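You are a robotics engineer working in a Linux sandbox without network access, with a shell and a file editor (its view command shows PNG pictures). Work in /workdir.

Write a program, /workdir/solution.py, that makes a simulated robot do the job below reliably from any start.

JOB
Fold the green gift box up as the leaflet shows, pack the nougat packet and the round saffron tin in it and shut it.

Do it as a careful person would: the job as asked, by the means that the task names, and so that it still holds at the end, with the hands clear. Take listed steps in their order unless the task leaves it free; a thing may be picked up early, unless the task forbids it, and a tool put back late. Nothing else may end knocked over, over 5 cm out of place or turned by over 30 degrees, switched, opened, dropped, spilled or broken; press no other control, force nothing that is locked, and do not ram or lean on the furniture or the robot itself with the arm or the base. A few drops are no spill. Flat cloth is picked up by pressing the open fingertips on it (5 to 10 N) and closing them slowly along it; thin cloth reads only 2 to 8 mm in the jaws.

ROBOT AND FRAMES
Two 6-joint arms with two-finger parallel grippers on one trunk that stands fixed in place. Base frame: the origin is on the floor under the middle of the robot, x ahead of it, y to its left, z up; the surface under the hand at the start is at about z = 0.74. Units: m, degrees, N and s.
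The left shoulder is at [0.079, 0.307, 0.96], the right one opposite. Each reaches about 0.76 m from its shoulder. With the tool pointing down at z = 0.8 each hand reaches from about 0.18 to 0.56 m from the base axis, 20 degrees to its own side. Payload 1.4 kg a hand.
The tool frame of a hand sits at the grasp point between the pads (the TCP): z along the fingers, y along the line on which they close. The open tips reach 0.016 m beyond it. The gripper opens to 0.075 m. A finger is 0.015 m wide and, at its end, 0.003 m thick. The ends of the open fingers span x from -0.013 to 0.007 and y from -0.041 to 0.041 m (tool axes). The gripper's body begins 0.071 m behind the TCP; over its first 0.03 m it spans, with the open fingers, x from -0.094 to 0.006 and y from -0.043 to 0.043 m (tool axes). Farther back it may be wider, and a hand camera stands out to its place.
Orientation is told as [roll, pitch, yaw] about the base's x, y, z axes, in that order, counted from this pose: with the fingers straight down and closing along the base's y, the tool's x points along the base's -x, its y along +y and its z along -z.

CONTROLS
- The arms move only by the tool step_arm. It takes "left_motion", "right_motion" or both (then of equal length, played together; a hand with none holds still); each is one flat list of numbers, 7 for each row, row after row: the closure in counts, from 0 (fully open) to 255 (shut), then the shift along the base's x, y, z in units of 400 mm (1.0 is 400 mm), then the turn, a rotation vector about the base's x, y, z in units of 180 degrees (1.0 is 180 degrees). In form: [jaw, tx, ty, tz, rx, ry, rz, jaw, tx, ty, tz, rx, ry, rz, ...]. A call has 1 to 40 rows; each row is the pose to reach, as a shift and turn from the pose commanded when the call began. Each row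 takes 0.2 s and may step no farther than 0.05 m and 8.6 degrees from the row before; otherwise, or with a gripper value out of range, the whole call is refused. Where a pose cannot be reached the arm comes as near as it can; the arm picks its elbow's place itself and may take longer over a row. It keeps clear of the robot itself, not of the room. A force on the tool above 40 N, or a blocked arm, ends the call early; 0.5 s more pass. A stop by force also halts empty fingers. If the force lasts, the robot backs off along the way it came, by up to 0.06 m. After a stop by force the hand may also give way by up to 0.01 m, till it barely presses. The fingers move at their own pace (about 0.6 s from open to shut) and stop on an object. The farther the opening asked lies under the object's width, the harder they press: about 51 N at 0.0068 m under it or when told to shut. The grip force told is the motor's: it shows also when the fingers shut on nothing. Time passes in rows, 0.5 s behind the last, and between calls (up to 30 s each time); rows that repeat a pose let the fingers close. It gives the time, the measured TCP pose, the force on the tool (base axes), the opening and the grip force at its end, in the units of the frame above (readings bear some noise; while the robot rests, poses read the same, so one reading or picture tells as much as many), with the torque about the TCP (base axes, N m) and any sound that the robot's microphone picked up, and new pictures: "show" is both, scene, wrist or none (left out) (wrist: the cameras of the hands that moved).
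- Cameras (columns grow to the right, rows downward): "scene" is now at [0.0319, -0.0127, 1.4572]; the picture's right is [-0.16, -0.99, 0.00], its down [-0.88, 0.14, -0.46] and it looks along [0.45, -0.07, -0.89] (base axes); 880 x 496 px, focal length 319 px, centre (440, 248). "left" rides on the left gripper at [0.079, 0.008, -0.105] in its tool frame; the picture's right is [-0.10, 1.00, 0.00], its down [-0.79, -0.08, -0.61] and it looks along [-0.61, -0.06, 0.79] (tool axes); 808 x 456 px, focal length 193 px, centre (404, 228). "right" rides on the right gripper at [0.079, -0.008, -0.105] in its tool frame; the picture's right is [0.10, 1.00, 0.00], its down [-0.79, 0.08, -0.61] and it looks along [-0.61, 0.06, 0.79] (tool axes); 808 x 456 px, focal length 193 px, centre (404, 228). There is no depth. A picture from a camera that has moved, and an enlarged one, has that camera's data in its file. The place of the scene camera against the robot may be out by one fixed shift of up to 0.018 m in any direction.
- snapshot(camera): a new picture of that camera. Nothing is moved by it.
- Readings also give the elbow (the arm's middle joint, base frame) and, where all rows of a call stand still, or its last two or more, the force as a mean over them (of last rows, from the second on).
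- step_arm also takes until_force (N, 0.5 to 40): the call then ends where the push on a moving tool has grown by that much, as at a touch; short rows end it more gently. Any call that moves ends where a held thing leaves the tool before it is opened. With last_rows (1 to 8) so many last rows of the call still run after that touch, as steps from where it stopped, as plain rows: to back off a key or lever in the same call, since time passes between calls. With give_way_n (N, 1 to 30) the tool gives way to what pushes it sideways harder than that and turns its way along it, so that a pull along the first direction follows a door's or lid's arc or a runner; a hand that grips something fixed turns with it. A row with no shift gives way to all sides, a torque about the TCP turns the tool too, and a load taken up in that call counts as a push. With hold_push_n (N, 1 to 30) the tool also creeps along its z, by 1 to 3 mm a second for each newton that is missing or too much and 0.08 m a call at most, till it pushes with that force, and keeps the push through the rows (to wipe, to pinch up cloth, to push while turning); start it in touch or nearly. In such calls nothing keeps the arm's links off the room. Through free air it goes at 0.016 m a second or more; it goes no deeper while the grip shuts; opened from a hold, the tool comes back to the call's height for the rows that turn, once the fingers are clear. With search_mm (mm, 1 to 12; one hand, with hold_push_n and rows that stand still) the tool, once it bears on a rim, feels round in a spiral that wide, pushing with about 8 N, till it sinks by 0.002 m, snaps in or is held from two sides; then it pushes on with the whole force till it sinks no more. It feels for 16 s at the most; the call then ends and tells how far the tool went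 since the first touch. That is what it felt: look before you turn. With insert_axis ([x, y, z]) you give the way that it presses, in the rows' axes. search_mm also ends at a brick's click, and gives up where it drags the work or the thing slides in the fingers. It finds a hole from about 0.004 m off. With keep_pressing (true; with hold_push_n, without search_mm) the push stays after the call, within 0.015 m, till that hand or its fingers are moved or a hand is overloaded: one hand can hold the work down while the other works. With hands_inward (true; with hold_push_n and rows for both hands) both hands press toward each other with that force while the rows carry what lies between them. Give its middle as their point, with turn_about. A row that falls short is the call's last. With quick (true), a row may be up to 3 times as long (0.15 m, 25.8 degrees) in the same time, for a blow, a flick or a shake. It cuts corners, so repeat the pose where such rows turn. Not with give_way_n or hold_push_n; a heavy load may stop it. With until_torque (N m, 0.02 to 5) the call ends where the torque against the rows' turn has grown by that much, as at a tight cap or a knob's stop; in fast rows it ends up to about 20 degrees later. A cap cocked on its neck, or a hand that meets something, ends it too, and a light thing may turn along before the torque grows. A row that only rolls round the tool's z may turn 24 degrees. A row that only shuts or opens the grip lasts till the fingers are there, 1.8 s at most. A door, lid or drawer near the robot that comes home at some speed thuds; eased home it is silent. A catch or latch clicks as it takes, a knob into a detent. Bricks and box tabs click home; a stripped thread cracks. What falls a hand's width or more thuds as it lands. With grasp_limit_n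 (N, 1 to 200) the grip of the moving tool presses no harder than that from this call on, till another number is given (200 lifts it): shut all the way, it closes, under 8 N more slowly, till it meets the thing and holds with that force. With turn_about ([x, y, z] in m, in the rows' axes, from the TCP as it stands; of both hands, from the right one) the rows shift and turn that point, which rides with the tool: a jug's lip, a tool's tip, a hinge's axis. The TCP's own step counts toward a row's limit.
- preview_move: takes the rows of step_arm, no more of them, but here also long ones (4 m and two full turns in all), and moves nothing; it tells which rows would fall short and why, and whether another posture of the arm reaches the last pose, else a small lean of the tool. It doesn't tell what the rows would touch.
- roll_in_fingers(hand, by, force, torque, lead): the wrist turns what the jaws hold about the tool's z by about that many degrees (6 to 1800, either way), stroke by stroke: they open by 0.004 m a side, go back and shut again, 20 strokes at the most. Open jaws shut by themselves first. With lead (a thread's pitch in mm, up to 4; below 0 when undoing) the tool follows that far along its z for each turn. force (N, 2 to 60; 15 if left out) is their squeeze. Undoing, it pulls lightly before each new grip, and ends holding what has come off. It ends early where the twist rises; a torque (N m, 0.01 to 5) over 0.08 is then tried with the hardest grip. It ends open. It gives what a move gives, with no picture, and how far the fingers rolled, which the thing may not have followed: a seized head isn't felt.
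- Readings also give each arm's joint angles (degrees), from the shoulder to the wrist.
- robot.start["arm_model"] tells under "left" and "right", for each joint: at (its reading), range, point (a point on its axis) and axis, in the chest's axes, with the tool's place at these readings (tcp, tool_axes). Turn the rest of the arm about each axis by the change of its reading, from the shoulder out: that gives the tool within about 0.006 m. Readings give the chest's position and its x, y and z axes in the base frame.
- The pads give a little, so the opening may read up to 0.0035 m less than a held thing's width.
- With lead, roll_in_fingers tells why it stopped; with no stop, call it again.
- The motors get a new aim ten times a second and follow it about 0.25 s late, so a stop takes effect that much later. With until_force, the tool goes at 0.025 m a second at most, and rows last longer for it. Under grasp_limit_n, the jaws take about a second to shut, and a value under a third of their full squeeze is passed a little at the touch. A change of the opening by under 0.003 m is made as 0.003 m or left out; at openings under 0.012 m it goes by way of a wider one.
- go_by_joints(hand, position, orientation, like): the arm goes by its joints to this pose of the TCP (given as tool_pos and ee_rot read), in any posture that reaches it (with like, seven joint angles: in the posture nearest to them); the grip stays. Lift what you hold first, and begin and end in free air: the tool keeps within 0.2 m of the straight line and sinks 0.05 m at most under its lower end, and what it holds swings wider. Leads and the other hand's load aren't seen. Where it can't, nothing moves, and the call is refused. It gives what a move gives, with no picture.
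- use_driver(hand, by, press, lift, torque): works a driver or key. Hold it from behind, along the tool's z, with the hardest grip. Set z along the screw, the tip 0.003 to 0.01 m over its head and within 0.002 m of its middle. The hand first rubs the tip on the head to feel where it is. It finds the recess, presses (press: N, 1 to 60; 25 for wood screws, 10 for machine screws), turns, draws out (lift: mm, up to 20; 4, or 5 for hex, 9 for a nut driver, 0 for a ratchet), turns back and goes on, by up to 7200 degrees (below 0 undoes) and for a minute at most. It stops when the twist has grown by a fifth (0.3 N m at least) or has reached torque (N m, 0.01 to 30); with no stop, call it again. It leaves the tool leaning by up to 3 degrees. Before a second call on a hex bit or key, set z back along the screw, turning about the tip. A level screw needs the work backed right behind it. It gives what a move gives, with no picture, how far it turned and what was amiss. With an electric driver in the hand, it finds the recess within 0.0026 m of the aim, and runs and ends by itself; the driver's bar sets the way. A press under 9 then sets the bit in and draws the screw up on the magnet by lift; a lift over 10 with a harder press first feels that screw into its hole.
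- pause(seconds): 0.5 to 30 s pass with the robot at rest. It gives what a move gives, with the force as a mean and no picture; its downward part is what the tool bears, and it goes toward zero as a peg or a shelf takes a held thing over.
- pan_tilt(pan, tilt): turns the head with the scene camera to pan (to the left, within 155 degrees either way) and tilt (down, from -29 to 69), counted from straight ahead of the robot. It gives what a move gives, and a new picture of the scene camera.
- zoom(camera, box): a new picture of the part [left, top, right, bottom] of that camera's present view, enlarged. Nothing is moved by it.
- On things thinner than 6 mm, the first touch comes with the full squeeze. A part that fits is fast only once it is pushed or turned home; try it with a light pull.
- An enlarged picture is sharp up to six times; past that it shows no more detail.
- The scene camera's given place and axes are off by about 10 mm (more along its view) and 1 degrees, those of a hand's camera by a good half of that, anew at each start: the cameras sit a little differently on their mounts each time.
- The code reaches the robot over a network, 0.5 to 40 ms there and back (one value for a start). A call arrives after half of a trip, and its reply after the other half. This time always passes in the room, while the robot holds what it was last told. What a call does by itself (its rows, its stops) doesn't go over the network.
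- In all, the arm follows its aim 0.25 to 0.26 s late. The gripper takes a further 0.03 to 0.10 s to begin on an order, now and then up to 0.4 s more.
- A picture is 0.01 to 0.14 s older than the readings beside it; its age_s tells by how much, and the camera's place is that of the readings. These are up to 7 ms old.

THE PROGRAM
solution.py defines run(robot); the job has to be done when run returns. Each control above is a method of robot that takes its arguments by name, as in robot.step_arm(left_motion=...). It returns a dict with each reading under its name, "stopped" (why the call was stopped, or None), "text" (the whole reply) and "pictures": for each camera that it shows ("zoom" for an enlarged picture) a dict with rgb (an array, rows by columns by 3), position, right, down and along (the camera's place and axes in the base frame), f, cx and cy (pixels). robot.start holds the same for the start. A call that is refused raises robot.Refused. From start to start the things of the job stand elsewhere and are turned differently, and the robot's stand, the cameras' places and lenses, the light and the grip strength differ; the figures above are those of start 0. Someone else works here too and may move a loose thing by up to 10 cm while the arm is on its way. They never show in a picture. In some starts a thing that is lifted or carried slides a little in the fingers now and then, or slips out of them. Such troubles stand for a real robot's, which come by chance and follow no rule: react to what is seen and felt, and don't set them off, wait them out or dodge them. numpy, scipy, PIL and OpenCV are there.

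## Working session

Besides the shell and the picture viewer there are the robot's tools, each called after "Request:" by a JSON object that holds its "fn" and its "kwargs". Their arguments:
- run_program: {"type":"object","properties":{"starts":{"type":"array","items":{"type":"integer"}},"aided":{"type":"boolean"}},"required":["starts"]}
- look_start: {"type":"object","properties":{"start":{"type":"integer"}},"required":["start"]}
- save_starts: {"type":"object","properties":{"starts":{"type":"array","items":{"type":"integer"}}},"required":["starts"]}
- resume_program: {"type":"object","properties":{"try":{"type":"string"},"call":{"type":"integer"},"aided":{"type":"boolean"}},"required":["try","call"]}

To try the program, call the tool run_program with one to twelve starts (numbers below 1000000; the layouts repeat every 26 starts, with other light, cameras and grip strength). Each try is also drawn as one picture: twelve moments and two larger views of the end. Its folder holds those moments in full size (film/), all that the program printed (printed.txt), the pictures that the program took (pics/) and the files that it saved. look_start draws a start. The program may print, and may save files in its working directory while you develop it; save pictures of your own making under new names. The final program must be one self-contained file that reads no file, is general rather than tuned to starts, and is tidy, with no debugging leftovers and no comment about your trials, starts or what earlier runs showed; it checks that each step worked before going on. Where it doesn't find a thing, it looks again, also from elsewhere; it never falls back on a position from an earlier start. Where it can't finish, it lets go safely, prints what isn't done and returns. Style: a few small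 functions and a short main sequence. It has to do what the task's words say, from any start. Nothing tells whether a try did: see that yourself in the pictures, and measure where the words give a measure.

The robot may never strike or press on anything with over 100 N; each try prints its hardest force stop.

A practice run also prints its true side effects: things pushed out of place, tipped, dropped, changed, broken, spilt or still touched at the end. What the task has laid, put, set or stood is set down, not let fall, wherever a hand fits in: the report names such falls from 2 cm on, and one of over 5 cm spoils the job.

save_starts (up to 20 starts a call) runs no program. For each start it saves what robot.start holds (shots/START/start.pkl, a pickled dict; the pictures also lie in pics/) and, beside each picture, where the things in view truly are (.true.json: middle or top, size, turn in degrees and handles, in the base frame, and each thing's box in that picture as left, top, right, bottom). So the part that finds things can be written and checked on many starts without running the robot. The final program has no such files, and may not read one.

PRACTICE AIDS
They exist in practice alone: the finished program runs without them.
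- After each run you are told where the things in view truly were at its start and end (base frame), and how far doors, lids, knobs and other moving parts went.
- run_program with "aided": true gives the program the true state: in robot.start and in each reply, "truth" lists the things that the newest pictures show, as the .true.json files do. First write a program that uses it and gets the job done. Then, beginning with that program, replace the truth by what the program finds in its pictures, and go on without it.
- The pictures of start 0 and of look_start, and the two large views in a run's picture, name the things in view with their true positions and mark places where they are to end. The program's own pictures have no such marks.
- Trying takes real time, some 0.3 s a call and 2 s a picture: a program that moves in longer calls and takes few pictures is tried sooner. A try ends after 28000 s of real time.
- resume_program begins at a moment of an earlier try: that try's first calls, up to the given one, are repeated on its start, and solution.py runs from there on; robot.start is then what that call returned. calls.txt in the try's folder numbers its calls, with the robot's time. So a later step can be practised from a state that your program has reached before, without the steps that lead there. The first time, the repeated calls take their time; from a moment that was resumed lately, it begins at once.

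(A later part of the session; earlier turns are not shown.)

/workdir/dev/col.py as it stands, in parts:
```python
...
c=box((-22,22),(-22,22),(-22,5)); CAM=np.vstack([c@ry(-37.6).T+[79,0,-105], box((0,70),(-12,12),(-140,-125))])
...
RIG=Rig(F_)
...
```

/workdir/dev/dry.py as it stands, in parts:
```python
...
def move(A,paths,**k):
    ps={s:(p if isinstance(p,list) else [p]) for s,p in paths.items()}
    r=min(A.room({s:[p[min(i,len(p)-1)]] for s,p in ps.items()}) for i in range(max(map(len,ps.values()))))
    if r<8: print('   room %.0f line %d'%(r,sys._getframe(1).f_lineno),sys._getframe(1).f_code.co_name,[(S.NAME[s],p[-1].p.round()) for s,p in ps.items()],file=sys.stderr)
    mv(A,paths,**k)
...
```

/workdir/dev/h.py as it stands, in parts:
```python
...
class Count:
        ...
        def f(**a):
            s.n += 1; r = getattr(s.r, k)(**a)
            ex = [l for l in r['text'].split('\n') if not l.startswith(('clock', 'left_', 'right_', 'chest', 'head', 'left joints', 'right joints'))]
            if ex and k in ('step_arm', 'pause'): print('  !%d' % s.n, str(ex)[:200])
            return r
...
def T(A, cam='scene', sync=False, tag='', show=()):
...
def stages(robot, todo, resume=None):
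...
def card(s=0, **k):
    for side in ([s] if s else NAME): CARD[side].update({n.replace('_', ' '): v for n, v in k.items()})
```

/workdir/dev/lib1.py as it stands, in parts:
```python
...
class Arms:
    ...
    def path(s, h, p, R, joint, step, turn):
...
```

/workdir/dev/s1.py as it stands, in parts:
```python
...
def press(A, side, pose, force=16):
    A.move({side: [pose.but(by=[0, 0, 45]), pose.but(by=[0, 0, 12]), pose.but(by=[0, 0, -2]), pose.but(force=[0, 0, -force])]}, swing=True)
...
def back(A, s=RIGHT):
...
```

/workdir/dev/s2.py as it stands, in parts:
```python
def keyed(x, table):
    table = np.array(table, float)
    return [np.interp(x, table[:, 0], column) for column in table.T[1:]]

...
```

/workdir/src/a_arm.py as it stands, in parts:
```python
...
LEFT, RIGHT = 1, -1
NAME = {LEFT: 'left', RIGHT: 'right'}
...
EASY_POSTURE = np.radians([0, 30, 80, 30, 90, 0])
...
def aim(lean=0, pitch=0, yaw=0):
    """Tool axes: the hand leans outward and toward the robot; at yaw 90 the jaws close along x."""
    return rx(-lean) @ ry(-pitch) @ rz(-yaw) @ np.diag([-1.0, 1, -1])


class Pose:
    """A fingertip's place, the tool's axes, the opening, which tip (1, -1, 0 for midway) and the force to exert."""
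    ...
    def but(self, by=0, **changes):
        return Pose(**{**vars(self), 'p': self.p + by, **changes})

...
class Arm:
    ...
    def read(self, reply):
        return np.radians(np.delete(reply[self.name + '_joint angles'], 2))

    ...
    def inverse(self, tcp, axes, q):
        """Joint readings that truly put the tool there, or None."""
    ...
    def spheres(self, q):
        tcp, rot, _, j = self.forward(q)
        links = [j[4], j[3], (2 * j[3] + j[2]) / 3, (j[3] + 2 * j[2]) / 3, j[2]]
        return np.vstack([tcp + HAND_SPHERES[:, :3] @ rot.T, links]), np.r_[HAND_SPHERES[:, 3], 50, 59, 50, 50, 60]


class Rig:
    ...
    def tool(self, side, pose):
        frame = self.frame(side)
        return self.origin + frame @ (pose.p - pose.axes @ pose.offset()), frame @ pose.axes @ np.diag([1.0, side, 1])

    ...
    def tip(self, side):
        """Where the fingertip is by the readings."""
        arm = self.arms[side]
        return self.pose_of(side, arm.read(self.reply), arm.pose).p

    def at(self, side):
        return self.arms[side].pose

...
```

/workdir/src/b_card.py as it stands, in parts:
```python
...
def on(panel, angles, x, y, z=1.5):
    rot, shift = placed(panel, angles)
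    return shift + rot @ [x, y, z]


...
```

```bash
cd /workdir; cp dev/x1.py dev/x1_click.py; ls dev; sed -n '/def wall_grip/,$p' dev/s1_v2.py | grep -v '^$' | sed -n '/def frontear/,$p'; for r in 05[5-9] 060; do cut -c1-170 runs/${r}_start0/printed.txt | tail -14; echo; done | tail -50
```

```text
cal.py
cal2.py
col.py
col2.py
dry.py
e1.py
e2.py
e3.py
e4.py
e5.py
e6.py
fr.py
g.py
h.py
kin.py
lib0.py
lib1.py
lib2.py
m.py
s1.py
s1_old.py
s1_v2.py
s2.py
vis0.py
x1.py
x1_click.py
def frontear(A, s=RIGHT):
    slide_to(A, 415, A.origin[1], Pose([-15, 0, 3], aim(0, 28), 70))
    press(A, -s, Pose([-12, 50, 3], aim(30, 0, 90), 70), 20); T(A, sync=True)
    raise_by_ear(A, s, 'front', 45, 13, 8)
def front(A, s=RIGHT):
    lift(A, -s, 70)
    take = Pose(wall_grip(48).p, wall_grip(55).axes, 40)
    A.move({-s: [take.back(60), take]}, swing=True); T(A, -s)
    pinch(A, -s, 200)
    let_go(A, s, 40, 70)
    A.move({-s: [wall_grip(a, force=[0, 0, -2]) for a in (60, 70, 80, 90, 100, 112)]}); T(A, s)
    A.move({-s: [wall_grip(a) for a in (100, 85, 70, 55)]})
    let_go(A, -s, 40, 60); card(front=53); card(s, front_ear=24); park(A, LEFT, RIGHT); T(A, sync=True)
def crease(A, s=RIGHT):
    press(A, -s, Pose([28, 68, 3], aim(35, 13, 90)), 18); T(A, sync=True)
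    flatten = [behind('front ear', {'front': w, 'front ear': e}, -82, 132, aim(20, 0, 90), 1) for w, e in ((58, 50), (54, 20), (51, 0), (49, -14))]
    A.move({s: [flatten[0].back(55), *flatten]}, swing=True); T(A, s)
    A.move({s: [flatten[2], flatten[1].back(55)]}, hold=0); T(A, s, sync=True)
    card(front=45); card(s, front_ear=5)
    start = front_push(45).but(by=[-14, 0, 0], force=(0, 0, 0))
    A.move({s: [start.but(by=[-15, 20, 55]), start]}, swing=True)
    A.move({s: [front_push(a) for a in (*range(45, 136, 10), 141, 147, 153, 160)]}, step=7, hold=15); T(A, s)
    A.move({s: [front_push(a).but(force=front_push(a).force * max(0, a - 95) / 120) for a in range(150, 84, -13)] + [front_push(85).but(by=[-12, 0, 0], force=(0, 0, 0))]}, step=6); T(A, s)
    A.move({s: A.at(s).back(70)}); lift(A, -s, 70); card(front=95, front_ear=-43); park(A, LEFT, RIGHT); T(A, sync=True)
T48  BW=132 L=14 RLW=-15 box [-14.   2.   1.] 4.0 tilt 0 | l[-2.  0. -2.] w0 r[-5. -2.  7.] w2
T50  BW=145 L=-6 LBE=-15 RBE=-16 RLW=-14 box [-1.  4.  1.] 2.0 tilt 0 | l[1. 0. 6.] w0 r[ 4. -3. 11.] w2
T52  BW=150 L=-45 LBE=-31 RBE=-32 RLW=-4 box [-1.  4.  1.] 2.0 tilt 0 | l[-2.  0.  3.] w0 r[ 2. -4. 10.] w2
== back ends at call 52
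T54  BW=154 L=-23 LBE=-46 RBE=-46 RLW=-15 box [-2.  4.  1.] 2.0 tilt 0 | l[-3. -0.  1.] w0 r[-4. -3.  0.] w2
FAILED the right hand cannot reach [-24. 169.  99.] [('probe', 545), ('let_go', 419), ('move', 202), ('plan', 182)]
T54  BW=154 L=-20 LBE=-47 RBE=-47 RLW=-15 box [-2.  4.  1.] 2.0 tilt 0 | l[-4. -0.  0.] w0 r[-2. -3.  2.] w2
T57  BW=162 L=-18 LBE=-77 RBE=-77 RLW=-2 box [-2.  4.  1.] 1.0 tilt 0 | l[-5. -1. -5.] w0 r[ 4. -2. -0.] w60
T59  BW=162 L=-18 LBE=-78 RBE=-78 RLW=-2 box [-2.  4.  1.] 1.0 tilt 0 | l[-5. -1. -5.] w0 r[-1. -2. -1.] w60
T61  BW=102 L=-18 LBE=-44 RBE=-44 RLW=-2 box [-3.  4.  1.] 1.0 tilt 0 | l[-1.  0. -1.] w0 r[ 0. -2.  0.] w60
T62  BW=102 L=-18 LBE=-44 RBE=-44 RLW=-2 box [-3.  4.  1.] 1.0 tilt 0 | l[-1.  0. -1.] w0 r[ 0. -2.  0.] w60
T64  BW=97 L=-17 LBE=-44 RBE=-44 RLW=-2 box [-3.  4.  1.] 1.0 tilt 0 | l[-2.  1. -2.] w0 r[ 0. -1. -1.] w60
T65  BW=97 L=-17 LBE=-44 RBE=-44 RLW=-2 box [-3.  4.  1.] 1.0 tilt 0 | l[-2.  1. -2.] w0 r[ 0. -1. -1.] w60
== probe ends at call 65

T91  BW=83 LBE=-37 RFE=22 box [0. 0. 1.] 0.0 tilt 0 | l[-7.  2. -2.] w70 r[-3.  0. -2.] w39
T94  BW=83 LBE=-37 RFE=46 box [0. 0. 2.] 0.0 tilt 0 | l[-7.  2. -2.] w70 r[ 1. -1.  0.] w2
T96  BW=83 FW=46 LBE=-37 RBE=-37 RFE=46 box [0. 0. 1.] 0.0 tilt 0 | l[-6.  2. -2.] w70 r[-1.  2. -4.] w2
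== frontear ends at call 96
T99  BW=83 FW=44 RBE=-36 RFE=44 RLW=-4 box [-1.  4.  4.] 1.0 tilt 3 | l[-1.  1. -2.] w40 r[ 0. -0. -0.] w2
T104  BW=87 FW=106 LBE=-29 RBE=-32 RFE=24 RLW=-4 ROW=-6 RWT=3 box [20. -5.  5.] -1.0 tilt 2 | l[13. -4. -4.] w2 r[0. 0. 0.] w40
T109  LBE=-29 RBE=-32 RFE=24 RLW=-4 box [-7.  4.  1.] 0.0 tilt 0 | l[-2. -1. -0.] w40 r[1. 1. 0.] w40
== front ends at call 109
T111  BW=86 FW=53 L=-18 LBE=-29 RBE=-32 RLW=-4 box [ 1. -1.  1.] 0.0 tilt 0 | l[-7.  1. -2.] w0 r[1. 1. 0.] w40
T113  BW=86 FW=37 LBE=-29 RFE=-4 box [-1.  0.  1.] 0.0 tilt 0 | l[-7.  1. -2.] w0 r[4. 2. 1.] w0
T115  BW=86 FW=40 LBE=-29 RFE=5 box [-1.  0.  1.] 0.0 tilt 0 | l[-7.  1. -2.] w0 r[ 1. -2. -1.] w0
T118  BW=86 FW=158 L=-18 LBE=-29 LFE=-64 RBE=-32 RFE=-64 box [10. -2.  1.] 5.0 tilt 0 | l[-5.  2. -2.] w0 r[ 5.  4. -7.] w0
T122  BW=86 FW=85 L=-18 LBE=-29 LFE=-37 RFE=-37 box [10. -2.  1.] 5.0 tilt 0 | l[ 1. -2. -0.] w0 r[-0. -1. -0.] w0
== crease ends at call 122
```

View /workdir/runs/079_start0/film.png

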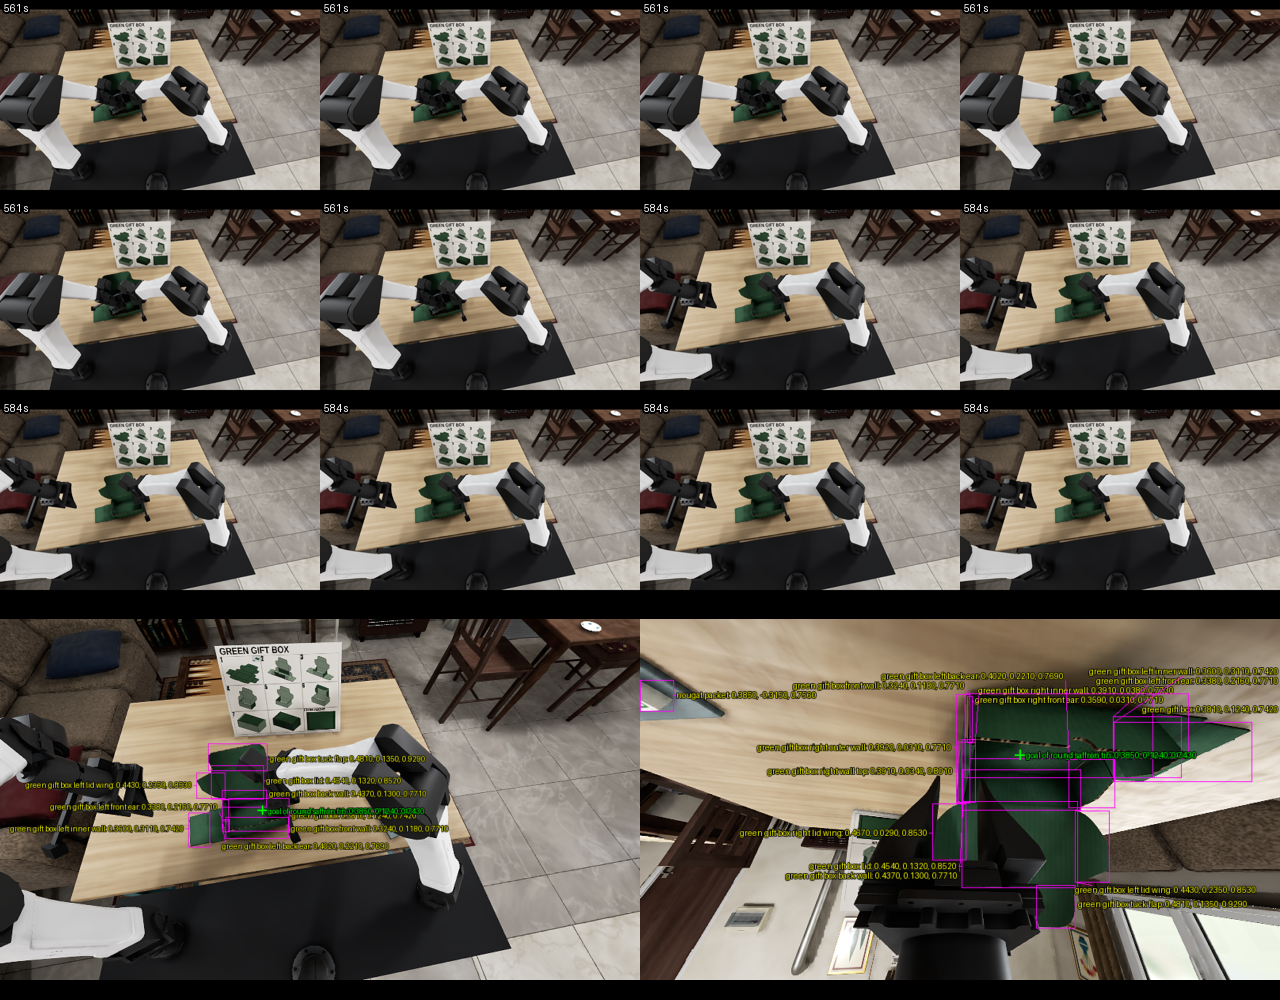

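```bash
cd /workdir; cut -c1-170 runs/065_start0/printed.txt | tail -14; cut -c1-170 runs/064_start0/printed.txt | tail -22
```

```text
T28  box [0. 0. 1.] 0.0 tilt 0 | l[-6.  2. -2.] w70 r[-2. -1. -2.] w0
== front_hold ends at call 28
T31  box [0. 0. 1.] 0.0 tilt 0 | l[-7.  2. -2.] w70 r[1. 1. 2.] w51
T33  FW=5 box [0. 0. 2.] 0.0 tilt 0 | l[-6.  2. -2.] w70 r[ -3.   1. -10.] w51
T35  box [0. 0. 1.] 0.0 tilt 0 | l[-6.  1. -2.] w70 r[13.  7. -4.] w50
T37  box [0. 0. 1.] 0.0 tilt 0 | l[-6.  1. -2.] w70 r[23.  1.  3.] w50
T40  box [0. 0. 1.] 0.0 tilt 0 | l[-6.  1. -2.] w70 r[ 3. -0.  1.] w50
== front ends at call 40
T43  box [0. 0. 1.] 0.0 tilt 0 | l[-6.  1. -2.] w70 r[ 24.  12. -15.] w0
T45  box [0. 0. 1.] 0.0 tilt 0 | l[-6.  1. -2.] w70 r[ 13.  26. -23.] w0
[-0.9, -0.5, 20.8]
T47  box [0. 0. 1.] 0.0 tilt 0 | l[-6.  1. -2.] w70 r[ 1.  3. -4.] w0
T51  box [0. 0. 2.] 0.0 tilt 0 | l[-5. -0. -2.] w70 r[-1.  2. -1.] w0
== crease ends at call 51
T61  LBE=-41 RBE=-41 RLW=-3 box [-9. -1.  1.] 3.0 tilt 0 | l[-2. -1.  0.] w0 r[-1.  1.  0.] w60
== back ends at call 61
T65  BW=88 L=-18 LBE=-41 RBE=-41 RLW=-3 box [-18.   0.   1.] 2.0 tilt 0 | l[ 3. -1. -0.] w70 r[-0.  1.  2.] w60
T69  BW=88 L=-18 LBE=-41 RBE=-41 RLW=-3 box [-9. -1.  1.] 2.0 tilt 0 | l[ 1. -1.  1.] w70 r[-1.  1.  2.] w60
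T73  BW=88 L=-18 LBE=-41 RBE=-41 RLW=-3 box [-2. -2.  1.] 2.0 tilt 0 | l[ 1. -0.  0.] w70 r[-0.  0.  3.] w60
T76  BW=88 L=-18 LBE=-41 RBE=-41 box [0. 0. 1.] 0.0 tilt 0 | l[-6.  1. -1.] w70 r[0. 0. 4.] w60
T80 up BW=88 LBE=-41 RFE=18 box [0. 0. 1.] 0.0 tilt 0 | l[-6.  1. -1.] w70 r[ 0. -5. -2.] w71
T82  BW=88 LBE=-41 RFE=7 box [0. 1. 1.] 0.0 tilt 0 | l[-6.  1. -1.] w70 r[-4.  0.  0.] w40
T90 up BW=88 LBE=-41 RFE=30 box [0. 0. 1.] 0.0 tilt 0 | l[-6.  2. -1.] w70 r[ 3. -9.  1.] w70
T92  BW=88 LBE=-41 RFE=20 box [0. 0. 1.] 0.0 tilt 0 | l[-7.  2. -1.] w70 r[-5.  2. -3.] w40
T95  BW=88 LBE=-41 RFE=46 box [0. 0. 1.] 0.0 tilt 0 | l[-7.  2. -1.] w70 r[ 2. -1. -0.] w2
T97  BW=88 FW=47 LBE=-41 RBE=-41 RFE=46 box [0. 0. 1.] 0.0 tilt 0 | l[-7.  2. -1.] w70 r[-1.  3. -5.] w2
== frontear ends at call 97
T100  BW=88 FW=44 RBE=-41 RFE=44 RLW=-3 box [-1.  4.  4.] 2.0 tilt 3 | l[-2.  1. -2.] w40 r[0. 0. 1.] w2
T105  BW=89 FW=105 LBE=-32 RBE=-40 RFE=24 RLW=-3 ROW=-5 RWT=2 box [22. -6.  5.] -1.0 tilt 2 | l[15. -6. -3.] w2 r[-1.  0. -2.] w41
T110  LBE=-32 RBE=-40 RFE=24 RLW=-3 box [-6.  2.  1.] 0.0 tilt 0 | l[-2. -2. -1.] w40 r[1. 1. 0.] w41
== front ends at call 110
T112  BW=88 FW=53 L=-18 LBE=-32 RBE=-40 RLW=-3 box [ 2. -1.  1.] 0.0 tilt 0 | l[-7.  2. -2.] w0 r[1. 2. 0.] w41
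T114  BW=88 FW=48 LBE=-32 RFE=-6 box [0. 0. 1.] 0.0 tilt 0 | l[-7.  2. -2.] w0 r[ 4.  2. -0.] w0
T116  BW=88 FW=48 LBE=-32 RFE=4 box [0. 0. 1.] 0.0 tilt 0 | l[-7.  2. -2.] w0 r[ 1. -1. -2.] w0
  !118 ['stops so far: 1, the hardest at 49 N', 'stopped in row 34 (right hand): the force on the tool passed its limit at 49 N (the readings are from after the stop); th
FAILED a move ended early: stopped in row 34 (right hand): the force on the tool passed its limit at 49 N (the readings are from after the stop); the commanded pose is no
```

```bash
cd /workdir; python3 - <<'E'
s=open('dev/x1.py').read()
head=s[:s.index('DEC = 1')]
open('dev/x1.py','w').write(head+'''
def front_edge(angle, y=-25):
    deep, lean, pitch, push = keyed(angle, [(0, 1.5, 8, 5, 15), (12, 1.5, 10, 8, 15), (25, 3, 14, 14, 11), (40, 7, 18, 20, 7), (70, 12, 24, 22, 4)])
    axes = aim(lean, pitch, 90)
    return Pose(on('front', {'front': angle}, -116, y) + deep * axes[:, 2], axes, 30, -1, [push, 0, 0])

def front(A, s=RIGHT):
    card(back=88, lid=-18, back_ear=-41); T(A, sync=True)
    hold = Pose([3, 35, 3], aim(33, 3, 90), 56)
    press(A, -s, hold, 22); T(A, sync=True)
    edge = front_edge(0).but(force=(0, 0, 0)); tip = edge.but(by=[-7, 0, 0])
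    A.move({s: [tip.but(by=[0, 0, 30]), tip.but(by=[0, 0, 8])]}, swing=True, hold=0)
    A.move({s: [tip.but(by=[0, 0, -3]), tip.but(force=[0, 0, -2.5]), edge.but(force=[2.5, 0, -1.5]), edge.but(force=[7, 0, -2])]}, step=4); T(A, s)
    A.move({s: edge.but(force=[15, 0, -2]), -s: hold.but(force=[-6, 0, -22])}); T(A, s)
    A.move({s: [front_edge(a) for a in (0, 6, 12)]}, step=6); T(A, s)
    A.move({s: [front_edge(a) for a in (18, 25)]}, step=6); T(A, s)
    A.move({s: [front_edge(a) for a in (32, 40)], -s: [hold.but(force=[-f, 0, -22]) for f in (3, 0)]}, step=6); T(A, s)
    A.move({s: [front_edge(a) for a in (50, 60, 70)]}, step=6); T(A, s)
    A.move({s: [front_edge(a).but(force=(0, 0, 0)) for a in (55, 40)]}, hold=0)
    A.move({s: A.at(s).back(45)}, hold=0); T(A, s); card(front=33)

def run(robot):
    stages(robot, [front], ('064_start0', 'back'))
''')
E
./b.sh src/a_arm.py src/b_card.py dev/h.py dev/s1.py dev/s2.py dev/x1.py; python3 dev/dry.py 2>&1 | tail; python3 dev/dry.py 130 170 210 2>&1 | tail -20
```

```text
[345, 50, 740.0]
   room -22 line 612 front [('right', array([-123.,  -25.,    8.]))]
   room -16 line 613 front [('right', array([-116.,  -25.,    0.]))]
   room -16 line 614 front [('right', array([-116.,  -25.,    0.])), ('left', array([ 3., 35.,  3.]))]
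   room -16 line 615 front [('right', array([-114.,  -25.,   12.]))]
   room -8 line 616 front [('right', array([-110.,  -26.,   24.]))]
   room 5 line 617 front [('right', array([-100.,  -27.,   33.])), ('left', array([ 3., 35.,  3.]))]
   room -2 line 618 front [('right', array([-72., -30.,  47.]))]
   room 5 line 619 front [('right', array([-100.,  -27.,   33.]))]
ok
[390, 130.0, 740.0]
   room -23 line 612 front [('right', array([-123.,  -25.,    8.]))]
   room -16 line 613 front [('right', array([-116.,  -25.,    0.]))]
   room -16 line 614 front [('right', array([-116.,  -25.,    0.])), ('left', array([ 3., 35.,  3.]))]
   room -16 line 615 front [('right', array([-114.,  -25.,   12.]))]
   room -9 line 616 front [('right', array([-110.,  -26.,   24.]))]
   room 4 line 617 front [('right', array([-100.,  -27.,   33.])), ('left', array([ 3., 35.,  3.]))]
   room -2 line 618 front [('right', array([-72., -30.,  47.]))]
   room 5 line 619 front [('right', array([-100.,  -27.,   33.]))]
ok
[390, 170.0, 740.0]
   room -99 line 612 front [('right', array([-123.,  -25.,    8.]))]
FAIL the right hand cannot reach [-123.  -25.   30.] [('front', 612), ('move', 12), ('move', 233)]
[390, 210.0, 740.0]
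   room -99 line 612 front [('right', array([-123.,  -25.,    8.]))]
FAIL the right hand cannot reach [-123.  -25.   30.] [('front', 612), ('move', 12), ('move', 233)]
```

```bash
cd /workdir; cat >> dev/col.py <<'E'
def why(paths, origin):
    """which limit binds"""
    RIG.origin=np.array([*origin,740.]); o=[]; sp={}
    for s,p in paths.items():
        a=RIG.arms[s]; q=a.inverse(*RIG.tool(s,p),EASY_POSTURE)
        if q is None: return NAME[s][0]+' out'
        m=np.degrees(np.abs(a.limits-q[:,None]).min(1)); c,r=sp[s]=a.spheres(q)
        t=np.linalg.norm(np.maximum(c[:,[0,2]]-[160,875],0),axis=1)-r
        o.append('%s J%d:%.0f j3=%.0f tr%.0f'%(NAME[s][0],m.argmin()+1,m.min(),np.degrees(q[2]),t.min()))
    if len(sp)==2:
        d=np.linalg.norm(sp[1][0][:,None]-sp[-1][0],axis=2)-sp[1][1][:,None]-sp[-1][1]; i,j=np.unravel_index(d.argmin(),d.shape); o.append('LR%.0f(%d,%d)'%(d.min(),i,j))
    return ' '.join(o)
E
cat > /tmp/t.py <<'E'
import sys; sys.path.insert(0,'/workdir/dev')
from col import *
for y in (130,210):
 for w,lean,pitch in ((0,8,5),(0,20,5),(0,20,10),(25,22,14),(70,30,22)):
  for hold in (Pose([3,35,3],aim(33,3,90),56),Pose([3,45,3],aim(38,-3,90),56)):
    p=front_edge(w).but(axes=aim(lean,pitch,90)); print(y,w,lean,pitch,why({LEFT:p,RIGHT:hold},(390,y)))
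E
python3 /tmp/t.py
```

```text
130 0 8 5 l J3:45 j3=130 tr70 r J2:68 j3=88 tr170 LR-17(9,10)
130 0 8 5 l J3:45 j3=130 tr70 r J5:59 j3=89 tr179 LR5(9,10)
130 0 20 5 l J3:36 j3=139 tr70 r J2:68 j3=88 tr170 LR6(4,2)
130 0 20 5 l J3:36 j3=139 tr70 r J5:59 j3=89 tr179 LR15(2,2)
130 0 20 10 l J3:32 j3=143 tr62 r J2:68 j3=88 tr170 LR12(4,2)
130 0 20 10 l J3:32 j3=143 tr62 r J5:59 j3=89 tr179 LR22(2,2)
130 25 22 14 l J3:30 j3=145 tr62 r J2:68 j3=88 tr170 LR9(4,2)
130 25 22 14 l J3:30 j3=145 tr62 r J5:59 j3=89 tr179 LR24(2,2)
130 70 30 22 l J3:27 j3=148 tr87 r J2:68 j3=88 tr170 LR-3(4,2)
130 70 30 22 l J3:27 j3=148 tr87 r J5:59 j3=89 tr179 LR13(0,2)
210 0 8 5 l J3:33 j3=142 tr69 r J2:55 j3=63 tr152 LR-14(9,10)
210 0 8 5 l J3:33 j3=142 tr69 r J2:56 j3=66 tr160 LR9(9,10)
210 0 20 5 l J3:27 j3=148 tr70 r J2:55 j3=63 tr152 LR6(4,2)
210 0 20 5 l J3:27 j3=148 tr70 r J2:56 j3=66 tr160 LR15(2,2)
210 0 20 10 l J3:22 j3=153 tr62 r J2:55 j3=63 tr152 LR12(4,2)
210 0 20 10 l J3:22 j3=153 tr62 r J2:56 j3=66 tr160 LR22(2,2)
210 25 22 14 l J3:20 j3=155 tr62 r J2:55 j3=63 tr152 LR9(4,2)
210 25 22 14 l J3:20 j3=155 tr62 r J2:56 j3=66 tr160 LR24(2,2)
210 70 30 22 l J3:19 j3=156 tr87 r J2:55 j3=63 tr152 LR-3(4,2)
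210 70 30 22 l J3:19 j3=156 tr87 r J2:56 j3=66 tr160 LR13(0,2)
```

```bash
cd /workdir; python3 - <<'E'
s=open('dev/x1.py').read()
s=s.replace("[(0, 1.5, 8, 5, 15), (12, 1.5, 10, 8, 15), (25, 3, 14, 14, 11), (40, 7, 18, 20, 7), (70, 12, 24, 22, 4)]","[(0, 1, 20, 6, 15), (12, 1.5, 20, 8, 15), (25, 3, 22, 14, 11), (40, 7, 26, 20, 7), (70, 12, 32, 24, 4)]")
s=s.replace("def front(A, s=RIGHT)","def front(A, s=LEFT)").replace("Pose([3, 35, 3], aim(33, 3, 90), 56)","Pose([-2, 48, 3], aim(37, -2, 90), 48)").replace("y=-25","y=-23")
open('dev/x1.py','w').write(s)
E
./b.sh src/a_arm.py src/b_card.py dev/h.py dev/s1.py dev/s2.py dev/x1.py; python3 dev/dry.py 130 210 2>&1 | tail -20
```

```text
[390, 130.0, 740.0]
ok
[390, 210.0, 740.0]
ok
```

Request:
{"fn": "resume_program", "kwargs": {"try": "064_start0", "call": 61, "aided": true}}

```text
start 0: the program crashed; ended at 152 s after 5 calls; force stops 1, the hardest at 46 N; side effects: gift box is still touched; picture: runs/080_start0/film.png
truly, at the start (base frame, m): green gift box middle [0.345, 0.05, 0.741], turned -90.0 degrees; nougat packet middle [0.385, -0.315, 0.756], turned -75.0 degrees; green gift box inside top [0.349, 0.05, 0.743], turned -90.0 degrees; round saffron tin middle [0.296, -0.338, 0.756], turned -75.0 degrees; sweets board middle [0.339, -0.327, 0.744], turned -75.0 degrees; green gift box left inner wall middle [0.345, 0.238, 0.741], turned to 0.0 degrees (shut 90.0, open 0.0); green gift box left wall top middle [0.345, 0.206, 0.741], turned to 0.0 degrees (shut 90.0, open 0.0); green gift box right inner wall middle [0.345, -0.138, 0.741], turned to 0.0 degrees (shut 90.0, open 0.0); green gift box left outer wall middle [0.345, 0.173, 0.741], turned to -0.0 degrees (shut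 90.0, open 0.0); green gift box right wall top middle [0.345, -0.106, 0.741], turned to 0.0 degrees (shut 90.0, open 0.0); green gift box left front ear middle [0.26, 0.165, 0.741], turned to -0.0 degrees (shut 90.0, open 0.0); green gift box right outer wall middle [0.345, -0.073, 0.741], turned to -0.0 degrees (shut 90.0, open 0.0); green gift box left back ear middle [0.43, 0.165, 0.741], turned to 0.0 degrees (shut 90.0, open 0.0); green gift box right back ear middle [0.43, -0.065, 0.741], turned to 0.0 degrees (shut 90.0, open 0.0); green gift box right front ear middle [0.26, -0.065, 0.741], turned to -0.0 degrees (shut 90.0, open 0.0); green gift box right lid wing middle [0.516, -0.054, 0.741], turned to 0.0 degrees (shut 90.0, open 0.0)
truly, at the end (base frame, m): green gift box middle [0.375, 0.134, 0.741], turned -86.0 degrees; nougat packet middle [0.385, -0.315, 0.756], turned -75.0 degrees; green gift box inside top [0.379, 0.134, 0.743], turned -86.0 degrees; round saffron tin middle [0.296, -0.338, 0.756], turned -75.0 degrees; green gift box right outer wall middle [0.383, 0.011, 0.742], turned to 0.0 degrees (shut 90.0, open 0.0); green gift box front wall middle [0.289, 0.128, 0.742], turned to 0.4 degrees (shut 90.0, open 0.0); green gift box back wall middle [0.43, 0.137, 0.771], turned to 91.5 degrees (shut 90.0, open 0.0); green gift box right back ear middle [0.454, 0.03, 0.77], turned to -40.8 degrees (shut 90.0, open 0.0); green gift box right wall top middle [0.385, -0.022, 0.742], turned to 1.2 degrees (shut 90.0, open 0.0); green gift box right front ear middle [0.298, 0.014, 0.742], turned to 0.0 degrees (shut 90.0, open 0.0); green gift box right lid wing middle [0.453, 0.035, 0.854], turned to -3.2 degrees (shut 90.0, open 0.0); green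 gift box right inner wall middle [0.387, -0.054, 0.743], turned to 0.8 degrees (shut 90.0, open 0.0); green gift box left front ear middle [0.283, 0.243, 0.742], turned to 1.3 degrees (shut 90.0, open 0.0); green gift box lid middle [0.445, 0.138, 0.853], turned to -18.1 degrees (shut 90.0, open 0.0); green gift box left outer wall middle [0.367, 0.256, 0.742], turned to 0.0 degrees (shut 90.0, open 0.0); green gift box left lid wing middle [0.439, 0.242, 0.854], turned to 0.0 degrees (shut 90.0, open 0.0)
truly, parts that move: green gift box left inner wall turns from 90 (shut) to 0 (open) degrees: 0 at the start, 0 to 0 on the way, 0 at the end; green gift box left wall top turns from 90 (shut) to 0 (open) degrees: 0 at the start, 0 to 0.5 on the way, 0.5 at the end; green gift box right inner wall turns from 90 (shut) to 0 (open) degrees: 0 at the start, 0 to 0.8 on the way, 0.8 at the end; green gift box left outer wall turns from 90 (shut) to 0 (open) degrees: -0 at the start, -0 to 0.8 on the way, 0 at the end; green gift box right wall top turns from 90 (shut) to 0 (open) degrees: 0 at the start, 0 to 1.4 on the way, 1.2 at the end; green gift box left front ear turns from 90 (shut) to 0 (open) degrees: -0 at the start, -0 to 1.3 on the way, 1.3 at the end; green gift box right outer wall turns from 90 (shut) to 0 (open) degrees: -0 at the start, -1.5 to -0 on the way, 0 at the end; green gift box left back ear turns from 90 (shut) to 0 (open) degrees: 0 at the start, -76.9 to 0 on the way, -40.8 at the end
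T62  LBE=-41 RBE=-41 RLW=-3 box [0. 0. 1.] 0.0 tilt 0 | l[-2. -1.  0.] w0 r[-1.  1.  0.] w60
T64  BW=92 L=-18 LBE=-41 RBE=-41 RLW=-3 box [1. 1. 1.] 0.0 tilt 0 | l[-2. -1. -0.] w0 r[-6.  6. -4.] w48
  !65 ['stops so far: 1, the hardest at 46 N', 'stopped in row 18 (left hand): the force on the tool passed its limit at 46 N (the readings are from after the stop) (hand on the other arm); the commanded po
Traceback (most recent call last):
  File "solution.py", line 623, in run
    stages(robot, [front], ('064_start0', 'back'))
    ~~~~~~^^^^^^^^^^^^^^^^^^^^^^^^^^^^^^^^^^^^^^^^
  File "solution.py", line 380, in stages
    try: f(A)
         ~^^^
  File "solution.py", line 612, in front
    A.move({s: [tip.but(by=[0, 0, 30]), tip.but(by=[0, 0, 8])]}, swing=True, hold=0)
    ~~~~~~^^^^^^^^^^^^^^^^^^^^^^^^^^^^^^^^^^^^^^^^^^^^^^^^^^^^^^^^^^^^^^^^^^^^^^^^^^
  File "solution.py", line 237, in move
    targets = self.send(targets, options)
  File "solution.py", line 227, in send
    self.restart(side)
    ~~~~~~~~~~~~^^^^^^
  File "solution.py", line 244, in restart
    self.reply = self.robot.go_by_joints(hand=arm.name, position=now[arm.name + '_tool_pos'],
                 ~~~~~~~~~~~~~~~~~~~~~~~^^^^^^^^^^^^^^^^^^^^^^^^^^^^^^^^^^^^^^^^^^^^^^^^^^^^^
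  File "solution.py", line 337, in f
    s.n += 1; r = getattr(s.r, k)(**a)
                  ~~~~~~~~~~~~~~~^^^^^
Refused: it found no way there; nothing moved
```

View /workdir/runs/080_start0/film.png

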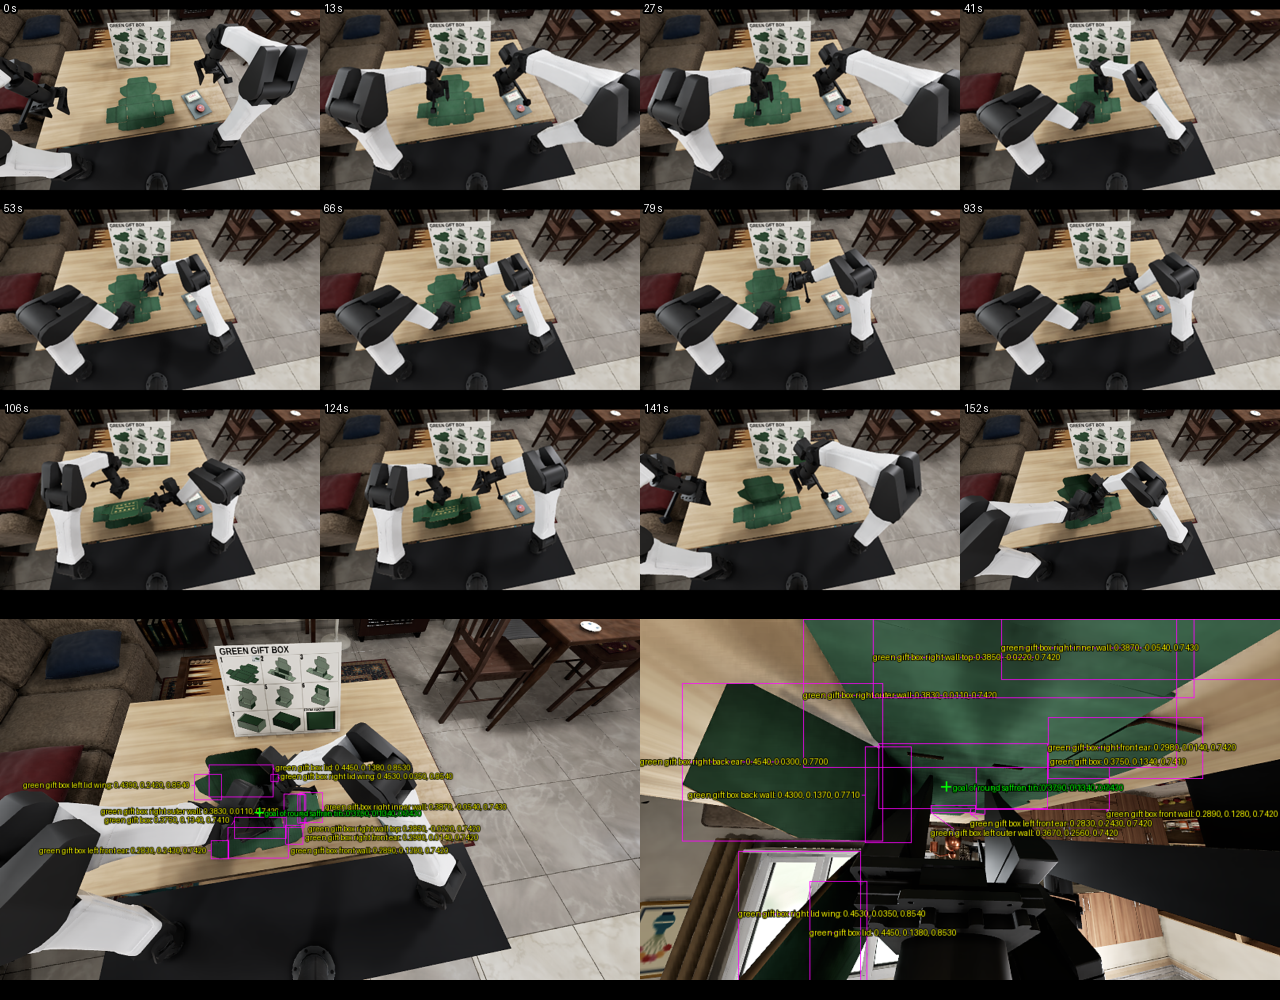

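```bash
cd /workdir; cat dev/vis0.py; echo ------; cat dev/cal2.py; echo ------; cat dev/e3.py; ls runs/00[3-9]*/ runs/01[0-2]*/ | head -60
```

```text
import numpy as np, cv2
from scipy.optimize import least_squares
from scipy.ndimage import map_coordinates, gaussian_filter
HALF = np.array([(-105.5,0),(-106.5,4.5),(-110,9),(-116,11),(-116,91.5),(-114.5,91.5),(-112,118),(-99,144),(-62,144),(-58.8,141),(-58.3,152),(-58.3,155),(-54.5,155),(-51,218.5),
  (51,218.5),(54.5,155),(58.3,155),(58.3,152),(58.8,141),(62,144),(99,144),(112,118),(114.5,91.5),(116,91.5),(116,83.5),(119,83.5),(121.8,93.6),(128.7,105),(138.7,115.3),(151.5,124.7),(166,133.1),(203.3,133.1),(220.3,83.5),(227.5,83.5),(227.5,78),(259,78),(267,76.4),(274,71.5),(279,64.5),(280.5,56.5),(280.5,0)])/1000
OUT = np.vstack([HALF[:-1], (HALF[1:]*[1,-1])[::-1]])
def samples(poly, ds=0.004):
    P=[];N=[];I=[]
    for i,(a,b) in enumerate(zip(poly,np.roll(poly,-1,0))):
        L=np.linalg.norm(b-a)
        if L<0.006: continue
        n=max(1,int(L/ds)); t=(np.arange(n)+.5)/n; d=(b-a)/L
        P+=list(a+t[:,None]*(b-a)); N+=[[-d[1],d[0]]]*n; I+=[i]*n
    return np.array(P),np.array(N),np.array(I)
SP,SN,SI=samples(OUT)
def greenness(rgb):
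    f=cv2.GaussianBlur(rgb.astype(np.float32),(0,0),0.7)
    return (f[...,1]-f[...,0])/(f[...,1]+f[...,0]+12)
def pj(C,R,f,cx,cy,X):
    q=(X-C)@R; z=np.maximum(q[...,2],1e-3)
    return np.stack([cx+f*q[...,0]/z,cy+f*q[...,1]/z],-1)
def fit_cam(c,origin,expv,free_f=False,draw=None):
    C0=np.array(c['position'])-origin; R0=np.array([c['right'],c['down'],c['along']]).T
    U,_,V=np.linalg.svd(R0); R0=U@V
    g=greenness(c['rgb']); red=cv2.GaussianBlur(c['rgb'][...,0].astype(np.float32),(0,0),0.6)
    gm=np.clip(g/0.12,0,1); tb=(g<0.05)&(red>70)
    H,W=g.shape; x=np.zeros(7)
    cam=lambda x:(C0+x[:3],expv(x[3:6])@R0,c['f']*(1+x[6]*free_f),c['cx'],c['cy'])
    for rng in [30,20,12,8,5,3,3,2]:
        C=cam(x)[0]; facing=((C[:2]-SP)*SN).sum(1)>0
        X=np.c_[SP,np.where(facing,0.0,0.003)]
        u=pj(*cam(x),X); t=pj(*cam(x),X+np.c_[SN[:,1],-SN[:,0],0*SN[:,0]]*1e-4)-u
        n=np.c_[-t[:,1],t[:,0]]; n/=np.linalg.norm(n,axis=1)[:,None]+1e-12
        o=pj(*cam(x),X+np.c_[SN,0*SN[:,0]]*1e-4)-u; n*=np.sign((n*o).sum(1))[:,None]
        s=np.arange(-rng-3,rng+3.01,0.5); Q=u[:,None]+s[None,:,None]*n[:,None]
        S=lambda im:map_coordinates(im,[Q[...,1]-.5,Q[...,0]-.5],order=1,cval=0)
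        G=S(gm);T=S(tb.astype('f'));Rd=S(red)
        gr=Rd[:,7:-5]-Rd[:,5:-7]
        sc=gr*G[:,:-12]*T[:,12:]*np.exp(-0.5*(s[6:-6]/rng)**2)
        k=np.clip(sc.argmax(1),1,gr.shape[1]-2); i=np.arange(len(k))
        a,b,d=gr[i,k-1],gr[i,k],gr[i,k+1]; off=s[6:-6][k]+0.5*np.clip(0.5*(a-d)/np.minimum(a-2*b+d,-1e-3),-1,1)
        ok=(sc[i,k]>10)&(u[:,0]>3)&(u[:,0]<W-3)&(u[:,1]>3)&(u[:,1]<H-3)&((X-C)@cam(x)[1][:,2]>0.02)
        tgt=u+off[:,None]*n
        res=lambda x:np.r_[((pj(*cam(x),X[ok])-tgt[ok])*n[ok]).sum(1),x[:3]/0.01*rng/8,x[3:6]/0.08*rng/8,x[6]/0.02]
        r=least_squares(res,x,loss='cauchy',f_scale=max(0.4,rng/6),x_scale=0.01); x=r.x
    e=r.fun[:-7]; scale=np.abs((o*n).sum(1))[ok]/1e-4
    if draw is not None:
        im=cv2.resize(c['rgb'][...,::-1],None,fx=2,fy=2)
        for p,k in zip(pj(*cam(x),X),ok): cv2.circle(im,(int(p[0]*2),int(p[1]*2)),1,(0,0,255) if k else (255,0,0),-1)
        cv2.imwrite(draw,im)
    return dict(C=cam(x)[0]+origin,R=cam(x)[1],x=x,n=ok.sum(),med=np.median(np.abs(e)),idx=np.nonzero(ok)[0],emm=-e/scale*1000,scale=scale)
------
import pickle,sys,numpy as np
sys.path.insert(0,'dev'); from lib1 import *
from scipy.optimize import least_squares
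D=pickle.load(open('/tmp/cal.pkl','rb'))
st=pickle.load(open('shots/0/start.pkl','rb'))
def grav(K,q):
    p,R,J,P=K.fk(q); A=J[3:].T
    hand=p+R@[-0.04,0,-0.11]
    ms=[(1,1.47,(P[1]+P[2])/2),(2,0.98,(P[2]+P[3])/2),(3,0.47,(P[3]+P[4])/2),(4,0.4,P[5]),(5,0.7,hand)]
    return np.array([sum(A[j]@np.cross(c-P[j],[0,0,-9.81*m]) for k,m,c in ms if k>=j) for j in range(6)])
for d in sorted({F['d'] for F in D}):
  for h in HANDS:
    K=Kin(st,h); S=[F for F in D if F['d']==d and F['h']==h]
    for F in S:
        c=F['c']; F['Rc']=F['Rt'].T@np.array([c['right'],c['down'],c['along']]).T; F['tc']=F['Rt'].T@(c['position']-F['p']); F['g']=grav(K,F['q']); F['s']=np.tanh(np.degrees(F['qc']-F['q'])/0.4)
    Rc=Rot.from_matrix([F['Rc'] for F in S]).mean().as_matrix(); tc=np.mean([F['tc'] for F in S],0)
    print(d,h,tc,np.std([F['tc'] for F in S],0))
    for name,mask in [('off',[1,0,0,0]),('off+flex',[1,1,0,0]),('off+flex+bl',[1,1,1,0]),('off+flex+bl+dir',[1,1,1,1])]:
        def res(x,pr=False):
            e=[]
            for F in S:
                q=F['q']+np.radians(x[:6]+mask[1]*x[6:12]*F['g']+mask[2]*x[12:18]*np.tanh(F['g']/0.05)+mask[3]*x[24:30]*F['s'])
                p0,R0_,_,_=K.fk(F['q']); p,R,_,_=K.fk(q); p=p+F['p']-p0; R=R@R0_.T@F['Rt']
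                e.append(np.r_[(p+R@(tc+x[18:21]/1000)-F['C'])*1000,np.degrees(rotv(R@expv(np.radians(x[21:24]))@Rc@F['R'].T))*4])
            if pr: return np.array(e)
            return np.r_[np.ravel(e),x[:18]/3,x[18:21]/10,x[21:]/2]
        r=least_squares(res,np.zeros(30)); e=res(r.x,1)
        print('  ',name,'rms mm',e[:,:3].std(0).round(2),'deg',(e[:,3:].std(0)/4).round(2),'\n      off',r.x[:6].round(2),*(['flex',r.x[6:12].round(2)] if mask[1] else []),*(['bl',r.x[12:18].round(2)] if mask[2] else []),*(['dir',r.x[24:].round(2)] if mask[3] else []),'cam',r.x[18:24].round(1))
print(np.array([F['g'] for F in S]).round(2)[:6])
------
def run(robot):
    A = Arms(robot); rng = np.random.default_rng(1)
    b = [t for t in robot.start['truth'] if t['name'] == 'green gift box'][0]['centre'] if 'truth' in robot.start else [0.345, 0.05]
    A.go(left=([0.25,0.35,0.95], rpy(), 255), right=([0.25,-0.35,0.95], rpy(), 255), joint=True, quiet=True)
    robot.pan_tilt(pan=np.degrees(np.arctan2(b[1], b[0])), tilt=62)
    A.log.append((None, robot.snapshot(camera='scene')))
    for h, sg in (('left', 1), ('right', -1)):
        n = 0
        while n < 16:
            p = np.array([b[0] + rng.uniform(-0.12, 0.12), b[1] + sg * rng.uniform(-0.05, 0.2), rng.uniform(0.83, 0.92)])
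            R = RX(-sg * rng.uniform(-10, 45)) @ RY(rng.uniform(-35, 20)) @ RZ(-sg * rng.uniform(-40, 130)) @ R0
            q, e = A.K[h].ik(p, R, A.q[h])
            if e > 1e-4 or (np.abs(q - A.K[h].rng.T) < 0.1).any(): continue
            cam = p + R @ [0.079, 0, -0.105]; v = np.array([b[0] + 0.03, b[1], 0.74]) - cam
            if v @ R @ [-0.4, 0, 0.9] < 0.75 * np.linalg.norm(v): continue
            n += 1
            A.go(**{h: (p, R, 255)}, joint=True, quiet=True, show='wrist')
            for k in range(2):
                dq = np.radians(rng.choice([-4, 4], 6)) * [1, .7, .7, 1, 1, 1]
                p2, R2 = A.K[h].fk(np.clip(q + dq, A.K[h].rng[:,0]+.02, A.K[h].rng[:,1]-.02))[:2]
                if p2[2] > 0.79: A.go(**{h: (p2, R2, 255)}, joint=True, quiet=True, step=0.02)
        A.go(**{h: ([0.25, sg*0.35, 0.95], rpy(), 255)}, joint=True, quiet=True)
    pickle.dump(A.log, open('log.pkl', 'wb'))
runs/003_start0/:
calls.txt
film
film.png
pics
printed.txt
solution.py

runs/004_start0/:
calls.txt
film
film.png
grip.pkl
pics
printed.txt
solution.py

runs/005_start0/:
calls.txt
film
film.png
grip.pkl
log.pkl
pics
printed.txt
solution.py

runs/006_start0/:
calls.txt
film
film.png
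log.pkl
pics
printed.txt
solution.py

runs/006_start6/:
calls.txt
film
film.png
log.pkl
pics
printed.txt
solution.py

runs/007_start0/:
calls.txt
film
film.png
pics
printed.txt
solution.py

runs/008_start0/:
calls.txt
film
film.png
pics
printed.txt
solution.py
```

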